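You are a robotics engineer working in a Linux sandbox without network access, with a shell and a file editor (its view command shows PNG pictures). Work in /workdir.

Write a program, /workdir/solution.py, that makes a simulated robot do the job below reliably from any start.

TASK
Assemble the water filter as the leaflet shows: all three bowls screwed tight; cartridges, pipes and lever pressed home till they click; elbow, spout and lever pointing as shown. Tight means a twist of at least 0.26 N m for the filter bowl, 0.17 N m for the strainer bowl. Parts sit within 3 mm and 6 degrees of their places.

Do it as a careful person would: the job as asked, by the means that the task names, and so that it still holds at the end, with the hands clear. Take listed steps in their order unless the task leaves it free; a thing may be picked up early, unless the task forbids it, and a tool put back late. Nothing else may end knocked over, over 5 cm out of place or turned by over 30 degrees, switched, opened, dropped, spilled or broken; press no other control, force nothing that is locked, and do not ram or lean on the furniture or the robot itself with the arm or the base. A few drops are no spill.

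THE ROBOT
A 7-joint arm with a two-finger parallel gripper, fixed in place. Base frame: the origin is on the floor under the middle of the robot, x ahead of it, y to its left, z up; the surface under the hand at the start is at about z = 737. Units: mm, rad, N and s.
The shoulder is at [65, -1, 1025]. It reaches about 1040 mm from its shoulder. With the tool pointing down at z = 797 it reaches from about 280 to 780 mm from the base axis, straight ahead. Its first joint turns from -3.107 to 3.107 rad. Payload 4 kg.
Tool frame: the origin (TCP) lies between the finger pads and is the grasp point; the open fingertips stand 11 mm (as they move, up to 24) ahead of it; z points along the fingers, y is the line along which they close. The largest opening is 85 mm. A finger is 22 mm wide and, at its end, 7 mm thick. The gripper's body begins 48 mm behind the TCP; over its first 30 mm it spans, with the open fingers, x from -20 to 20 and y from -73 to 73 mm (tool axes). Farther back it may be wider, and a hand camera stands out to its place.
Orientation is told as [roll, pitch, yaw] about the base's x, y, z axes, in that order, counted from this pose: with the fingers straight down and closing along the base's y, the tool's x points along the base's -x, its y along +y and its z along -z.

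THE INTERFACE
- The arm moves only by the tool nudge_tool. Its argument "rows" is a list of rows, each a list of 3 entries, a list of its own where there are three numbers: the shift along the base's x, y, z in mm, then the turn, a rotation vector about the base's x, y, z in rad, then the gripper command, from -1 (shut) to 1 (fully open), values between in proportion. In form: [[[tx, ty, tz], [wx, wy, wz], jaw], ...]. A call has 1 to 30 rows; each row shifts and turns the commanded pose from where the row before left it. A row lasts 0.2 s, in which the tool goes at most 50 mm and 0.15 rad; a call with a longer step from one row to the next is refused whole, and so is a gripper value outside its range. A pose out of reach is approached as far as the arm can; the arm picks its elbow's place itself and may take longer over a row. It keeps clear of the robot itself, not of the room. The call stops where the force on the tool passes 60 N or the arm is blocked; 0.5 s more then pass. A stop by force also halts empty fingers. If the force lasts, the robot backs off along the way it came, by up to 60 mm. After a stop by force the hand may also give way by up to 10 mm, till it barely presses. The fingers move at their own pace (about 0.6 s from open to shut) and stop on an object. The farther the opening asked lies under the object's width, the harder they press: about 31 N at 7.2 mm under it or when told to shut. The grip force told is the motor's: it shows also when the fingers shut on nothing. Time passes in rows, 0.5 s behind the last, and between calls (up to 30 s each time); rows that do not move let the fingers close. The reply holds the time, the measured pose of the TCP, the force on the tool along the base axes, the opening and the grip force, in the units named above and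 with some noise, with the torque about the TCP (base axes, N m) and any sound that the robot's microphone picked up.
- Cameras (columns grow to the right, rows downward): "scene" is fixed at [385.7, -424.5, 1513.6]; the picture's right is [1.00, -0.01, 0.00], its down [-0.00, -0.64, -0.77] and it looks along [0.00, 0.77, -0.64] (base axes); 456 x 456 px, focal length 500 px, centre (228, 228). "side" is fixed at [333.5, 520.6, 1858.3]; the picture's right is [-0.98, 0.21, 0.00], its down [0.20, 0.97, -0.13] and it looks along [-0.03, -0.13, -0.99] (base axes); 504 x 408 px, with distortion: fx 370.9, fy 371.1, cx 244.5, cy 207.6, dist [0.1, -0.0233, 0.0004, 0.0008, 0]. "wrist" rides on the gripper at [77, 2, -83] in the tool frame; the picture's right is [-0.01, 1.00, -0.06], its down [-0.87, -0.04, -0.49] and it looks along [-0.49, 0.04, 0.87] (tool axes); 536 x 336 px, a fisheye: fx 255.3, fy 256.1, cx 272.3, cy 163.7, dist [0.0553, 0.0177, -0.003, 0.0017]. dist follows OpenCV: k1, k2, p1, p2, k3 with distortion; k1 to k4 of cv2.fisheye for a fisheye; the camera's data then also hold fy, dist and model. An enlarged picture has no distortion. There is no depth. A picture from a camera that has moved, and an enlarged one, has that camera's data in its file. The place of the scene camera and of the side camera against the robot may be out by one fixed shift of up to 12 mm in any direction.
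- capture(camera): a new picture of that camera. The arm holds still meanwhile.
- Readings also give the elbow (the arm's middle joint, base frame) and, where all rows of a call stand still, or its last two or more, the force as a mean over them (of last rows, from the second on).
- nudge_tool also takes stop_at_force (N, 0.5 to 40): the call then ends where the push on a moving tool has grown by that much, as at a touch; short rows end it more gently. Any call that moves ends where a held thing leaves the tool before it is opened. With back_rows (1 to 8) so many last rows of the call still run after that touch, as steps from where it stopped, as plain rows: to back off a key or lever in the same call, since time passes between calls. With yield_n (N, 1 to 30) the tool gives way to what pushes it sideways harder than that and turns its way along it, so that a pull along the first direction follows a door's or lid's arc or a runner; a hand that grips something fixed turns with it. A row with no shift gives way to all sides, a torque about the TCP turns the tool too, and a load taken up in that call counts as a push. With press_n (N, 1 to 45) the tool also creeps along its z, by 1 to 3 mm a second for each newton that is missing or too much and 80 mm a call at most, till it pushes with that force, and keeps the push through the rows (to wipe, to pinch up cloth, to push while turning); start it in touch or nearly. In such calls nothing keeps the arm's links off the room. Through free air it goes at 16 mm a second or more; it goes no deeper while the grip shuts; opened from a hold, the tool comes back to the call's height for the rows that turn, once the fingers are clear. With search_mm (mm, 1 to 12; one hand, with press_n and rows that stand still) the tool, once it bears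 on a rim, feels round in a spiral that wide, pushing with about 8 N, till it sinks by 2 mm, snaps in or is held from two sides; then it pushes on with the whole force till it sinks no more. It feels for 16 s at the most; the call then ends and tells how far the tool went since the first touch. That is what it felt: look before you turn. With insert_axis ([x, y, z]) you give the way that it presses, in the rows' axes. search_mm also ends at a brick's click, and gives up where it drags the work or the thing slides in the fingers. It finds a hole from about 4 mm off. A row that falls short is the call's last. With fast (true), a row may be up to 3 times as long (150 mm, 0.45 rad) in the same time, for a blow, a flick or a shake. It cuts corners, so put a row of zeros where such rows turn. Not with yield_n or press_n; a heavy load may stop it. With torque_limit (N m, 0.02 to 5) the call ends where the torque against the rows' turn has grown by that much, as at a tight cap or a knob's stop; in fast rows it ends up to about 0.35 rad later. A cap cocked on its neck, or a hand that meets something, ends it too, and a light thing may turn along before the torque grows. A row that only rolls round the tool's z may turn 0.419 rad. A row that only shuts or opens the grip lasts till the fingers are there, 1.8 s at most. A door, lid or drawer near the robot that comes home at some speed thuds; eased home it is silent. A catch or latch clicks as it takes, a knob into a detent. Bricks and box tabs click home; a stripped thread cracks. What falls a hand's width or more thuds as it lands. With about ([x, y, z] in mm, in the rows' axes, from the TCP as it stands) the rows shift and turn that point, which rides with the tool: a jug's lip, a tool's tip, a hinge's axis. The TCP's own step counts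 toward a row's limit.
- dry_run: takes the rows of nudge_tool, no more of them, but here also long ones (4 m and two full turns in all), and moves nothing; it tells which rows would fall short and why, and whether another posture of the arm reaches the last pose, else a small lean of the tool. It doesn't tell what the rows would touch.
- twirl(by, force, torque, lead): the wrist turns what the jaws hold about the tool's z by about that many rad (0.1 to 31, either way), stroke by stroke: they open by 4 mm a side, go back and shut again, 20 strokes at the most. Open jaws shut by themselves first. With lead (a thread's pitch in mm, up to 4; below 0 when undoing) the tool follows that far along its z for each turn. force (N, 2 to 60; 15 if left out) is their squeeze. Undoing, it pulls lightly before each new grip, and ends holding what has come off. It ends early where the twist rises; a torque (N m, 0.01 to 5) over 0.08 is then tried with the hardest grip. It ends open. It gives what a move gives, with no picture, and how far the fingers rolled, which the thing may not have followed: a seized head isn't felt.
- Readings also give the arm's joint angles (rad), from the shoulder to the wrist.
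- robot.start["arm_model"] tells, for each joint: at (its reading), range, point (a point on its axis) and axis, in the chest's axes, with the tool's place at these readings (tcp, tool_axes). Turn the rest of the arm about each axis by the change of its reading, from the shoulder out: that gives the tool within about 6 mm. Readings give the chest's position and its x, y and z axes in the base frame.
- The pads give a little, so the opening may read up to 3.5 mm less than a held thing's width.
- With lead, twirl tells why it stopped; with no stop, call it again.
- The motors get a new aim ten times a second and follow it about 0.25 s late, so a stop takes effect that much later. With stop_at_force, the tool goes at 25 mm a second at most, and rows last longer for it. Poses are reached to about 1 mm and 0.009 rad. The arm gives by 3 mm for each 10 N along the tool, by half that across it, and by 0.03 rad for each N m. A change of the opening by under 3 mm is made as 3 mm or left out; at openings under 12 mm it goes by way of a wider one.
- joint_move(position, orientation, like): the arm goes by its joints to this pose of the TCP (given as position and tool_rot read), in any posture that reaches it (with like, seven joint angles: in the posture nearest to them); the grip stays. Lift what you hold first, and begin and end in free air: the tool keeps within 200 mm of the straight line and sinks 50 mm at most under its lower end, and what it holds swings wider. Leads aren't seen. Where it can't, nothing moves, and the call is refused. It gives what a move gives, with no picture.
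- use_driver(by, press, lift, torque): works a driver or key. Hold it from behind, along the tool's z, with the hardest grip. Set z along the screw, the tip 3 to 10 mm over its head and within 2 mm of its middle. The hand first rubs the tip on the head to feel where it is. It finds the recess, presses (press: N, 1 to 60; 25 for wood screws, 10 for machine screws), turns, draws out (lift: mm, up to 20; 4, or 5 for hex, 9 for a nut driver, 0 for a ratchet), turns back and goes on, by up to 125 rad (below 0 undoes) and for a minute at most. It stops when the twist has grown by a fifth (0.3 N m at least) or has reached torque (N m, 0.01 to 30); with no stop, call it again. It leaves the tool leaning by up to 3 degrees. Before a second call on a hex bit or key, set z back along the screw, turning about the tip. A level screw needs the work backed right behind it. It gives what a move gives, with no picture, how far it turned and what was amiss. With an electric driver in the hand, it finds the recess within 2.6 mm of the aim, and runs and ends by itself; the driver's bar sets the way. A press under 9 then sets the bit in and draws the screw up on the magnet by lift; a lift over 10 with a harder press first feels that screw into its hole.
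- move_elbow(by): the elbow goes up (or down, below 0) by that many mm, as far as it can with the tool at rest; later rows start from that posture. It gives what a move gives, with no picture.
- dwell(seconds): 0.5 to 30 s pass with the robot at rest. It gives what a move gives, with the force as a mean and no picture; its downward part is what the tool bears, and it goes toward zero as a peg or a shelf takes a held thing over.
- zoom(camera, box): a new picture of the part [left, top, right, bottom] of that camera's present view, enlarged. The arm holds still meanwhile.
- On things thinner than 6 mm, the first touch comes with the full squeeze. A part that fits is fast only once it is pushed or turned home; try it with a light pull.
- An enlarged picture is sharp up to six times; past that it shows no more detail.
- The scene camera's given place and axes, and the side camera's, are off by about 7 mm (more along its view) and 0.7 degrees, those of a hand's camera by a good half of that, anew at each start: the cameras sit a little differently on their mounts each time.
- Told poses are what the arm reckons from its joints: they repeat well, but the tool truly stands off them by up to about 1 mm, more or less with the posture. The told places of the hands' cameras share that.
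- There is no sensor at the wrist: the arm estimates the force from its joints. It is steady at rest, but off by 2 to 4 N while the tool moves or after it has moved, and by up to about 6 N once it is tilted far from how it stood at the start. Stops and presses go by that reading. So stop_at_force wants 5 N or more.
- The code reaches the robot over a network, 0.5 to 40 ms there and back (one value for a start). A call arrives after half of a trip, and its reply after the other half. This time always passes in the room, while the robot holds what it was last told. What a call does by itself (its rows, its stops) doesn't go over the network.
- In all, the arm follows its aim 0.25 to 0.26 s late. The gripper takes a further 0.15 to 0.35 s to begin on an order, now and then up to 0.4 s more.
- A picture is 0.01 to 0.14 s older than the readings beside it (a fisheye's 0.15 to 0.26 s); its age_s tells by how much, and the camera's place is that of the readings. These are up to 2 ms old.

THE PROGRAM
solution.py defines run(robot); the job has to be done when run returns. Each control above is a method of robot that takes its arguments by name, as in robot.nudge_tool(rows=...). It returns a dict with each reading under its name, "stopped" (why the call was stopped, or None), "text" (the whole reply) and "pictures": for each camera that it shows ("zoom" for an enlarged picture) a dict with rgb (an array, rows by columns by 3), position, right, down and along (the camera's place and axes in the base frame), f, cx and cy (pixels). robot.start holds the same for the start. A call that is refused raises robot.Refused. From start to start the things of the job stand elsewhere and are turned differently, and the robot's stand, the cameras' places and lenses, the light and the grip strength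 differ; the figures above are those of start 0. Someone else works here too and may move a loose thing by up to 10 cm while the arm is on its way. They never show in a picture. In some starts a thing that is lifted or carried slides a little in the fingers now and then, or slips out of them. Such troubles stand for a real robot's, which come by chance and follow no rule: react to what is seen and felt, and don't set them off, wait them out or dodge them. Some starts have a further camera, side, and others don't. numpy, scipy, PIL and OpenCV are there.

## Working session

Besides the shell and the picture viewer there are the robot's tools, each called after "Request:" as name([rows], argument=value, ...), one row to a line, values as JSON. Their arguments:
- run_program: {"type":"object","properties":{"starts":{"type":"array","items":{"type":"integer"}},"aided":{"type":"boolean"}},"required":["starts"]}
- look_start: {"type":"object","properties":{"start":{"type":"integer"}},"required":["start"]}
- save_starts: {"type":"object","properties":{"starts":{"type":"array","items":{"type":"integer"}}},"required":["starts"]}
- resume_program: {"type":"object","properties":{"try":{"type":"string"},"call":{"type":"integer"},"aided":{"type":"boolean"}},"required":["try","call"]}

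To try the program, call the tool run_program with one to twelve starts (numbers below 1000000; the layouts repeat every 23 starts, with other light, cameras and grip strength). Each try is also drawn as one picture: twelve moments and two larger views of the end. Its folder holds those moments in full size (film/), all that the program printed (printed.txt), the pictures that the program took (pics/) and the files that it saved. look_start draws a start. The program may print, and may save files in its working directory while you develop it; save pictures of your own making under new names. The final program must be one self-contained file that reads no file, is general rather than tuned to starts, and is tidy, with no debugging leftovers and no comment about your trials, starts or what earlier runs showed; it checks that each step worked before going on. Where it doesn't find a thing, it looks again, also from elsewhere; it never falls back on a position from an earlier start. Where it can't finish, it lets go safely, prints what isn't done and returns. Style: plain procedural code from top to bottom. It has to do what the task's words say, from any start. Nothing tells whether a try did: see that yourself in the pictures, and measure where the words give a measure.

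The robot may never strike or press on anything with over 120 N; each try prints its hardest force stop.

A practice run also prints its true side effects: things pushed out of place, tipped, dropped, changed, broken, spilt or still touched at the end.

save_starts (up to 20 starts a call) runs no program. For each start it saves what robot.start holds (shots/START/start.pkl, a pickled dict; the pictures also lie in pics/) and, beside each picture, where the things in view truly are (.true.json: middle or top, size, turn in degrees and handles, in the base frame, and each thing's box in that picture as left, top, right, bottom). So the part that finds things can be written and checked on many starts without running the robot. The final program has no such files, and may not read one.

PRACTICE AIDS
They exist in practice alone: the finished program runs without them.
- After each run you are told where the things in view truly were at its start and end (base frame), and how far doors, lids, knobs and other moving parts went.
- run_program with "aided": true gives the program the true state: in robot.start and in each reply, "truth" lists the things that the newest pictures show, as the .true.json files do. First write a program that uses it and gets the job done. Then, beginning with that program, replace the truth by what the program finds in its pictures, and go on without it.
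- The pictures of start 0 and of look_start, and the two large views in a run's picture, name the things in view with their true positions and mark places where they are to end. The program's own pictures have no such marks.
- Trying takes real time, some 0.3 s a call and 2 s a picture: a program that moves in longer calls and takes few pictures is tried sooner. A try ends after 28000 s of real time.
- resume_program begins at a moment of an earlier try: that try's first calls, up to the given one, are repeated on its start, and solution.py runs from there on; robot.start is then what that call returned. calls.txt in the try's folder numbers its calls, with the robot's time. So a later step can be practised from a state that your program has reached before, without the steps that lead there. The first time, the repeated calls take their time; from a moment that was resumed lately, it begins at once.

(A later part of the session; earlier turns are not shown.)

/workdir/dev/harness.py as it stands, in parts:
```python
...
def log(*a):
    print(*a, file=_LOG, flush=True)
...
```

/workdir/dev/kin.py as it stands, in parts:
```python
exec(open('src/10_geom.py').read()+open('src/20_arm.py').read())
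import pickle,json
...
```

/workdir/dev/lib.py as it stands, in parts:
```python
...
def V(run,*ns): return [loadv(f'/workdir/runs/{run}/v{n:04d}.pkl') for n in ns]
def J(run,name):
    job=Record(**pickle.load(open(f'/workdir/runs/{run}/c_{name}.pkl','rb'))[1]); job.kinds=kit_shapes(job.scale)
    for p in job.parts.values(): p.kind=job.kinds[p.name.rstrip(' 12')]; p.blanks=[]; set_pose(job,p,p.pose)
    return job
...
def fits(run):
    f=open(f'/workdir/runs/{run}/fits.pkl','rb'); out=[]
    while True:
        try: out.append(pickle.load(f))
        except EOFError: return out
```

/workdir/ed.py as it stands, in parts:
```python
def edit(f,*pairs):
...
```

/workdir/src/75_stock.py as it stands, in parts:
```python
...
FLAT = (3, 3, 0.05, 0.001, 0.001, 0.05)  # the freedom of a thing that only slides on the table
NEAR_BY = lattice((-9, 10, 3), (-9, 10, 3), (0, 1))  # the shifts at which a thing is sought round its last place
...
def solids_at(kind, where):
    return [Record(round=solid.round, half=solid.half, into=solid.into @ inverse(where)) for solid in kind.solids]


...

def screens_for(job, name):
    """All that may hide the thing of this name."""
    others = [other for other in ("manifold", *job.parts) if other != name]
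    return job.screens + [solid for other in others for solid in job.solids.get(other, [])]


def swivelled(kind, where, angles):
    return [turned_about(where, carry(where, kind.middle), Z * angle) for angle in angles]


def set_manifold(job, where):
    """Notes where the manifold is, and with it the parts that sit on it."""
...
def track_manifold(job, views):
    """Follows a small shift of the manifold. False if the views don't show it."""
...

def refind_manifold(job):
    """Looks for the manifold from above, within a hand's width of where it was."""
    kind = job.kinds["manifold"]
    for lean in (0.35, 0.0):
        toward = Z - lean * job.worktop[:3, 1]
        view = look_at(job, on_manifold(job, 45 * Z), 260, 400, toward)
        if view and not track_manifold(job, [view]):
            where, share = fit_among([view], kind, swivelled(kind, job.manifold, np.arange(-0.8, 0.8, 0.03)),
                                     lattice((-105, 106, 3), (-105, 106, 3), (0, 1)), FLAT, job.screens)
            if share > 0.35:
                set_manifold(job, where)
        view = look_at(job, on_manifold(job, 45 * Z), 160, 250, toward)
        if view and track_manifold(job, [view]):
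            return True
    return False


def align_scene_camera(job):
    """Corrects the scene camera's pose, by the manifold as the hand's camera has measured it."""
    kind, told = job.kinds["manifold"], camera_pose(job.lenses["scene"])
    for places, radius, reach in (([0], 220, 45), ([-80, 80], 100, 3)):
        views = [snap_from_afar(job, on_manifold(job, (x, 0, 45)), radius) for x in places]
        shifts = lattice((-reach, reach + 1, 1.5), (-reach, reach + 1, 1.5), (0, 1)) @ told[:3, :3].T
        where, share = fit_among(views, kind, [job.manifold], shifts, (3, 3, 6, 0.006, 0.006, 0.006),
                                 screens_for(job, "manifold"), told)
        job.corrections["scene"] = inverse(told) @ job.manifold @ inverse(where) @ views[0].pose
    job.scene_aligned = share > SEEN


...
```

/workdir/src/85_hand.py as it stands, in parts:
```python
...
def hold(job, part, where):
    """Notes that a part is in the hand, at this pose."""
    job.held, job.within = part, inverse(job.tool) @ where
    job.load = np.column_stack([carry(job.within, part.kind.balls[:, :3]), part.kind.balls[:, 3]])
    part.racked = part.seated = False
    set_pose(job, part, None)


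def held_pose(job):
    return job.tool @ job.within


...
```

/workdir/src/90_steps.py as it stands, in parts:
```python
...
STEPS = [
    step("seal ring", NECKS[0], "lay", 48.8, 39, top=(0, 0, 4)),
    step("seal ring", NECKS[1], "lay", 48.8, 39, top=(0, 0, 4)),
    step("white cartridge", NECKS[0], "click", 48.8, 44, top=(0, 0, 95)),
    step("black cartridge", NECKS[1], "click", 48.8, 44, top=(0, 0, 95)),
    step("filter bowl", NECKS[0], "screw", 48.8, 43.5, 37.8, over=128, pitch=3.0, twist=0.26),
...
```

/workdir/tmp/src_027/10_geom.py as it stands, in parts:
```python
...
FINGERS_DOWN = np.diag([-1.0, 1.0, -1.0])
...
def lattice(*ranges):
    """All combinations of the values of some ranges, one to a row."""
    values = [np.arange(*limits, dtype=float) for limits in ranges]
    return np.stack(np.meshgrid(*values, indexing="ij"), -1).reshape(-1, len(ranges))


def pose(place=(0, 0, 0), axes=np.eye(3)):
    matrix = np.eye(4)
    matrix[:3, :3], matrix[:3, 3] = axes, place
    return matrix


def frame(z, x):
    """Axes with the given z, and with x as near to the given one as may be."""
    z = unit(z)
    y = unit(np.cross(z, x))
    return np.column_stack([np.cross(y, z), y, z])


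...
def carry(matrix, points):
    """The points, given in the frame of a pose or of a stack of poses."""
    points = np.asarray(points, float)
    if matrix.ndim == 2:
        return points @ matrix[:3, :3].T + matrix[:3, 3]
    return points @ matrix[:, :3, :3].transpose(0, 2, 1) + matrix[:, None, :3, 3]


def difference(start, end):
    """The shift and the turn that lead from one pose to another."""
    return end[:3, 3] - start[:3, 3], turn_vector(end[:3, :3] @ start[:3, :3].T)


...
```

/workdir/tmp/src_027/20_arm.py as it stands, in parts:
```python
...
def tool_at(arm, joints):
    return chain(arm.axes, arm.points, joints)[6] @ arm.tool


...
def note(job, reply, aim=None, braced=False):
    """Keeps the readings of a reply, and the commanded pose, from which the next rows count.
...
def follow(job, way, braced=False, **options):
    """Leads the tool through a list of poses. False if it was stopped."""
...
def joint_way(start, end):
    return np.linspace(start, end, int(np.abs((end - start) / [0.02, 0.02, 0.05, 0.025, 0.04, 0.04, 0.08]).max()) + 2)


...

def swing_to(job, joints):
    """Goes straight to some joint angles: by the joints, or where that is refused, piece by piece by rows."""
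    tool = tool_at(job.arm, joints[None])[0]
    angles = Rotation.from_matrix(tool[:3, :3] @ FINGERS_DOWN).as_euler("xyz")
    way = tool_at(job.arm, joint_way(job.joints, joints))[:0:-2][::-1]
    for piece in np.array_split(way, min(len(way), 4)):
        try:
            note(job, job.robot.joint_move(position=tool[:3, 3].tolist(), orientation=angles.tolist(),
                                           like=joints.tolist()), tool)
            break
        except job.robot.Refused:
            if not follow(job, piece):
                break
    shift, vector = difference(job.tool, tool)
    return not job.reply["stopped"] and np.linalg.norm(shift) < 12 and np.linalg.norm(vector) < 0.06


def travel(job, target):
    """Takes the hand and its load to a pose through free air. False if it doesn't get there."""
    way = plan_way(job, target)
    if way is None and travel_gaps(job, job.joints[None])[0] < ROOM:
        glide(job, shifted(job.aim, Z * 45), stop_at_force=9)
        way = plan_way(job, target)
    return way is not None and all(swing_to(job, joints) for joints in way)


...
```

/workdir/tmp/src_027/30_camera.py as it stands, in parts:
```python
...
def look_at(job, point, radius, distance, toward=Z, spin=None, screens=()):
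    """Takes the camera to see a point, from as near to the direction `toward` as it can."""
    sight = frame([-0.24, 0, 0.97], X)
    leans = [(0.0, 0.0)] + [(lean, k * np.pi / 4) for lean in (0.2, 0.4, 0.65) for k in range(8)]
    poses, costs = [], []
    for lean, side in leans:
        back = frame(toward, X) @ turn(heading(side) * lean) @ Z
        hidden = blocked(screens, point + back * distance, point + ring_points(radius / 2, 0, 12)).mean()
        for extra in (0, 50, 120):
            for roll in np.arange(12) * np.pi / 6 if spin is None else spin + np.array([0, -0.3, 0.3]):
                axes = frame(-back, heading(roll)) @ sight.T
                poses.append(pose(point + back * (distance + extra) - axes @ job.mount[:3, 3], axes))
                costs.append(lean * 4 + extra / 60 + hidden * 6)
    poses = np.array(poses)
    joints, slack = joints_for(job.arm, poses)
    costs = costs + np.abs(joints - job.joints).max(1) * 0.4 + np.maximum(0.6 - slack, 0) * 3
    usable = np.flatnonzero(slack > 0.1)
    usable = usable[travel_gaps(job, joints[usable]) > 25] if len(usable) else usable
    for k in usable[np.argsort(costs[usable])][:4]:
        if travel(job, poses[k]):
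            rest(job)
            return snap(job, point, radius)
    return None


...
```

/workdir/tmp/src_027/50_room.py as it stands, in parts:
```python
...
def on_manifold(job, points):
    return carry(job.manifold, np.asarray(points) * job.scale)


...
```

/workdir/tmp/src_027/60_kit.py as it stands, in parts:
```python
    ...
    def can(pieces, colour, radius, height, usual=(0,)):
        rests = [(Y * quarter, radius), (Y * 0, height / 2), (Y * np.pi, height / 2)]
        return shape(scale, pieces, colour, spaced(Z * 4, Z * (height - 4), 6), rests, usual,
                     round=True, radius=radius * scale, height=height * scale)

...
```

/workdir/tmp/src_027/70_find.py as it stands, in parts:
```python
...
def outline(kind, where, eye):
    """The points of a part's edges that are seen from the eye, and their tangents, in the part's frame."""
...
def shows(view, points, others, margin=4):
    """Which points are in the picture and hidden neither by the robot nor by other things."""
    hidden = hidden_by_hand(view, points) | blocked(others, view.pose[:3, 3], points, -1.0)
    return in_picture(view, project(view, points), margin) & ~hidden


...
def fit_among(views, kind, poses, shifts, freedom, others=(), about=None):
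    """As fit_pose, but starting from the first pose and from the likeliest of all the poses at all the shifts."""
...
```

View /workdir/tmp/a.png

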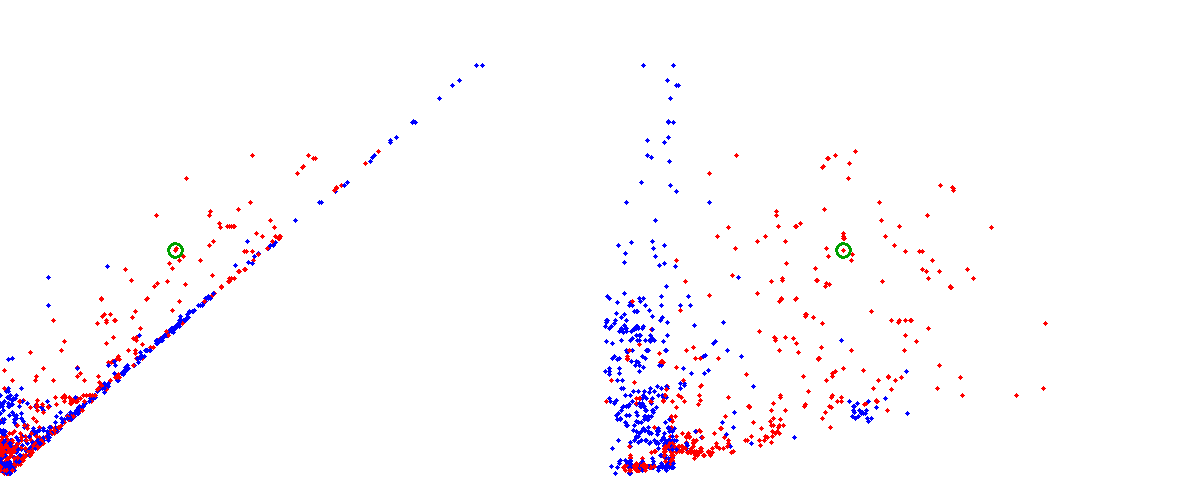

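```bash
cd /workdir
python - <<'EOF'
exec(open('ed.py').read())
edit('src/20_arm.py',(('def swing_to','def travel('),'''def by_joints(job, joints):
    """Has the robot find its own way to some joint angles. False if it refuses."""
    tool = tool_at(job.arm, joints[None])[0]
    angles = Rotation.from_matrix(tool[:3, :3] @ FINGERS_DOWN).as_euler("xyz")
    try:
        reply = job.robot.joint_move(position=tool[:3, 3].tolist(), orientation=angles.tolist(), like=joints.tolist())
    except job.robot.Refused:
        return False
    note(job, reply, tool)
    return True


def swing_to(job, joints):
    """Goes to some joint angles. False if it doesn't get there.

    The robot's own way may swing a load into things, so a load is led straight by rows, as is a move that it refuses.
    Rows let the elbow drift, which is set right piece by piece.
    """
    way = joint_way(job.joints, joints)[:0:-2][::-1]
    for piece in np.array_split(way, len(way) // 9 + 1):
        if not job.held and by_joints(job, joints):
            break
        if follow(job, tool_at(job.arm, piece)) and np.abs(job.joints - piece[-1]).max() > 0.15:
            by_joints(job, piece[-1])
        if job.reply["stopped"]:
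            break
    shift, vector = difference(job.tool, tool_at(job.arm, joints[None])[0])
    return not job.reply["stopped"] and np.linalg.norm(shift) < 12 and np.linalg.norm(vector) < 0.06


'''))
edit('src/30_camera.py',('''    """Takes the camera to see a point, from as near to the direction `toward` as it can."""
    sight = frame([-0.24, 0, 0.97], X)
''','''    """Takes the camera to see a point, from as near to the direction `toward` as it can, and past any load."""
    sight = frame([-0.24, 0.55 if job.held else 0, 0.97], X)
'''))
edit('src/75_stock.py',
(('def screens_for','def swivelled'),'''def screens_for(job, name, parts=True):
    """All that may hide the thing of this name; if so asked, without the `parts` that are not in the hand."""
    others = [other for other in ("manifold", *job.parts) if parts and other != name]
    load = solids_at(job.held.kind, held_pose(job)) if job.held and job.held.name != name else []
    return job.screens + load + [solid for other in others for solid in job.solids.get(other, [])]


'''),
(('def refind_manifold','def align_scene_camera'),'''def refind_manifold(job):
    """Looks for the manifold from above, within a hand's width of where it was."""
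    kind, shifts = job.kinds["manifold"], lattice((-105, 106, 3), (-105, 106, 3), (0, 1))
    for lean in (0.35, 0.0):
        toward = Z - lean * job.worktop[:3, 1]
        view = look_at(job, on_manifold(job, 45 * Z), 260, 400, toward)
        if view and not track_manifold(job, [view]):
            where, share = fit_among([view], kind, swivelled(kind, job.manifold, np.arange(-0.8, 0.8, 0.03)), shifts,
                                     FLAT, screens_for(job, "manifold", parts=False))
            if share > 0.35 and in_sight(job, [view], where):
                set_manifold(job, where)
        view = look_at(job, on_manifold(job, 45 * Z), 160, 250, toward)
        if view and track_manifold(job, [view]):
            return True
    return False


'''))
EOF
cat > dev/t_track.py <<'EOF'
exec(open('dev/lib.py').read())
import re
for d in sorted(glob.glob('runs/'+sys.argv[1]+'*')):
    run=os.path.basename(d); t=open(d+'/log.txt').read(); ck={int(a):int(b) for a,b in re.findall(r'checkpoint (\d+) (\d+)',t)}
    F=fits(run)
    for i,f in enumerate(F):
        if f[0]!='track_manifold' or len(f[1])!=2 or F[i-1][0]!='see_in_hand': continue
        k=max(a for a,b in ck.items() if b<=f[1][0]); job=J(run,k); vs=V(run,*f[1]); kind=job.kinds['manifold']
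        part=[p for p in job.parts.values() if STEPS[k].kind in p.name and not p.seated][0]
        job.tool=vs[0].tool; hold(job,part,F[i-1][3]); set_manifold(job,f[2]); o=screens_for(job,'manifold')
        n=[int(shows(v,carry(f[2],outline(kind,f[2],v.pose[:3,3])[0]),o,6).sum()) for v in vs]
        s=''
        if sum(n)<int(sys.argv[2]) or f[4]<0.56:
            w,q=fit_among(vs,kind,swivelled(kind,job.manifold,(0,-0.03,0.03,-0.06,0.06)),NEAR_BY,FLAT,o)
            nxt=next(g for g in F[i+1:]+[f] if g[0]=='track_manifold' and (g[4]>.6 or g is f))[3]; P=[*STEPS[k].place,45]
            s='-> q %.2f err old %.1f new %.1f'%(q,np.linalg.norm(carry(f[3]-nxt,P)),np.linalg.norm(carry(w-nxt,P)))
        print(run,k,f[1][0],n,sum(n),'q %.2f'%f[4],s,flush=True)
EOF
export OMP_NUM_THREADS=1; (python dev/t_track.py 027 350; python dev/t_track.py 020 350) > tmp/s1.txt 2>&1 & (python dev/t_track.py 025 350;python dev/t_track.py 021 350) > tmp/s2.txt 2>&1; wait; cat tmp/s[12].txt | wc -l; cat tmp/s[12].txt | grep -E -- "->|Error" | sort -k6 -n | head -90
```

```text
607
027_start70 5 324 [0, 0] 0 q 0.00 -> q 0.00 err old 0.5 new 0.5
027_start70 5 346 [0, 0] 0 q 0.00 -> q 0.00 err old 0.5 new 0.5
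020_start57 5 319 [0, 13] 13 q 0.52 -> q 0.66 err old 0.6 new 0.2
021_start21 5 359 [46, 31] 77 q 0.53 -> q 0.74 err old 1.0 new 0.9
021_start14 5 468 [14, 78] 92 q 0.79 -> q 0.79 err old 0.3 new 0.3
021_start19 5 322 [0, 125] 125 q 0.75 -> q 0.78 err old 0.1 new 0.3
025_start43 5 373 [61, 67] 128 q 0.52 -> q 0.57 err old 0.1 new 0.4
027_start61 5 333 [39, 113] 152 q 0.79 -> q 0.79 err old 0.6 new 0.6
025_start41 9 636 [63, 91] 154 q 0.67 -> q 0.68 err old 0.1 new 0.1
025_start41 9 626 [66, 99] 165 q 0.68 -> q 0.70 err old 1.9 new 1.9
025_start39 9 646 [94, 100] 194 q 0.73 -> q 0.73 err old 0.5 new 0.5
021_start16 9 623 [122, 102] 224 q 0.72 -> q 0.72 err old 1.0 new 1.0
021_start15 9 628 [57, 173] 230 q 0.73 -> q 0.76 err old 1.1 new 1.1
020_start49 11 745 [13, 231] 244 q 0.70 -> q 0.73 err old 0.3 new 0.4
027_start65 3 201 [254, 0] 254 q 0.70 -> q 0.72 err old 1.1 new 1.1
025_start36 5 422 [71, 186] 257 q 0.72 -> q 0.72 err old 3.6 new 3.6
027_start65 10 719 [158, 101] 259 q 0.69 -> q 0.78 err old 0.4 new 0.7
027_start65 5 361 [32, 228] 260 q 0.76 -> q 0.76 err old 0.2 new 0.2
025_start40 7 437 [104, 158] 262 q 0.81 -> q 0.81 err old 1.0 new 1.0
021_start18 11 990 [70, 194] 264 q 0.72 -> q 0.77 err old 0.1 new 0.3
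027_start60 9 669 [172, 92] 264 q 0.71 -> q 0.71 err old 0.5 new 0.5
027_start70 2 159 [266, 0] 266 q 0.67 -> q 0.67 err old 0.4 new 0.4
025_start39 7 497 [265, 3] 268 q 0.77 -> q 0.77 err old 1.3 new 1.3
021_start19 9 599 [123, 150] 273 q 0.81 -> q 0.81 err old 0.8 new 0.8
020_start48 11 797 [7, 270] 277 q 0.70 -> q 0.73 err old 0.4 new 0.1
021_start14 3 347 [153, 125] 278 q 0.61 -> q 0.70 err old 0.2 new 0.2
020_start48 11 767 [14, 268] 282 q 0.69 -> q 0.72 err old 0.9 new 2.0
021_start22 9 591 [90, 192] 282 q 0.73 -> q 0.73 err old 1.4 new 1.4
020_start48 11 757 [16, 268] 284 q 0.69 -> q 0.72 err old 3.3 new 3.3
020_start53 5 334 [66, 218] 284 q 0.78 -> q 0.78 err old 0.4 new 0.4
020_start46 5 351 [21, 264] 285 q 0.73 -> q 0.74 err old 0.5 new 0.5
027_start60 4 281 [24, 261] 285 q 0.64 -> q 0.69 err old 1.2 new 0.5
025_start37 3 208 [160, 126] 286 q 0.65 -> q 0.75 err old 0.9 new 0.9
020_start46 3 223 [184, 103] 287 q 0.78 -> q 0.78 err old 0.6 new 0.6
020_start48 11 778 [15, 276] 291 q 0.71 -> q 0.74 err old 0.2 new 1.1
020_start46 9 621 [117, 176] 293 q 0.76 -> q 0.76 err old 0.6 new 0.6
027_start59 9 686 [242, 51] 293 q 0.79 -> q 0.79 err old 1.0 new 1.0
020_start49 4 255 [3, 295] 298 q 0.72 -> q 0.72 err old 0.8 new 0.8
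025_start39 11 759 [104, 194] 298 q 0.72 -> q 0.80 err old 1.3 new 1.3
020_start51 9 596 [211, 88] 299 q 0.66 -> q 0.66 err old 1.2 new 1.2
021_start19 10 662 [143, 156] 299 q 0.73 -> q 0.82 err old 0.9 new 1.0
027_start60 7 468 [298, 1] 299 q 0.79 -> q 0.79 err old 0.4 new 0.4
020_start52 11 869 [52, 249] 301 q 0.76 -> q 0.81 err old 0.9 new 1.0
027_start61 11 772 [20, 281] 301 q 0.72 -> q 0.70 err old 0.9 new 0.4
025_start39 11 749 [108, 196] 304 q 0.72 -> q 0.78 err old 0.1 new 0.1
027_start61 3 208 [138, 169] 307 q 0.68 -> q 0.78 err old 0.5 new 0.5
020_start46 9 631 [131, 177] 308 q 0.79 -> q 0.79 err old 0.6 new 0.6
027_start66 3 232 [151, 158] 309 q 0.72 -> q 0.72 err old 1.2 new 1.2
025_start38 9 604 [84, 226] 310 q 0.78 -> q 0.77 err old 0.2 new 0.2
025_start38 11 721 [19, 292] 311 q 0.70 -> q 0.70 err old 1.4 new 1.4
025_start38 9 614 [87, 225] 312 q 0.77 -> q 0.77 err old 0.2 new 0.2
020_start55 11 847 [113, 202] 315 q 0.69 -> q 0.75 err old 1.6 new 1.6
025_start34 11 735 [63, 253] 316 q 0.75 -> q 0.79 err old 1.0 new 0.7
020_start52 9 632 [290, 28] 318 q 0.69 -> q 0.69 err old 0.3 new 0.3
021_start22 11 706 [53, 266] 319 q 0.77 -> q 0.81 err old 0.9 new 0.9
027_start61 9 641 [132, 188] 320 q 0.75 -> q 0.75 err old 0.3 new 0.3
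020_start52 9 642 [290, 31] 321 q 0.73 -> q 0.73 err old 3.8 new 3.8
021_start12 3 252 [309, 14] 323 q 0.61 -> q 0.75 err old 0.4 new 0.5
020_start49 9 634 [286, 40] 326 q 0.71 -> q 0.71 err old 1.2 new 1.2
027_start61 9 651 [138, 189] 327 q 0.76 -> q 0.76 err old 0.8 new 0.8
027_start58 9 590 [275, 53] 328 q 0.79 -> q 0.79 err old 0.6 new 0.6
027_start68 11 701 [68, 262] 330 q 0.72 -> q 0.77 err old 1.7 new 1.7
021_start16 11 736 [138, 196] 334 q 0.71 -> q 0.75 err old 0.1 new 0.0
027_start67 9 655 [85, 249] 334 q 0.80 -> q 0.80 err old 0.1 new 0.1
027_start62 9 642 [102, 235] 337 q 0.77 -> q 0.77 err old 0.6 new 0.6
021_start16 4 247 [5, 338] 343 q 0.80 -> q 0.82 err old 1.4 new 0.4
025_start37 5 327 [0, 343] 343 q 0.75 -> q 0.75 err old 0.4 new 0.4
027_start70 9 637 [121, 222] 343 q 0.76 -> q 0.76 err old 0.4 new 0.4
021_start69 9 648 [191, 153] 344 q 0.72 -> q 0.72 err old 0.9 new 0.9
027_start64 3 200 [193, 151] 344 q 0.70 -> q 0.81 err old 1.0 new 1.0
021_start69 9 638 [191, 154] 345 q 0.70 -> q 0.70 err old 0.3 new 0.3
025_start38 9 594 [120, 225] 345 q 0.76 -> q 0.76 err old 0.2 new 0.2
021_start16 11 746 [153, 195] 348 q 0.71 -> q 0.74 err old 1.3 new 1.3
027_start66 9 669 [99, 250] 349 q 0.81 -> q 0.81 err old 2.2 new 2.2
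```

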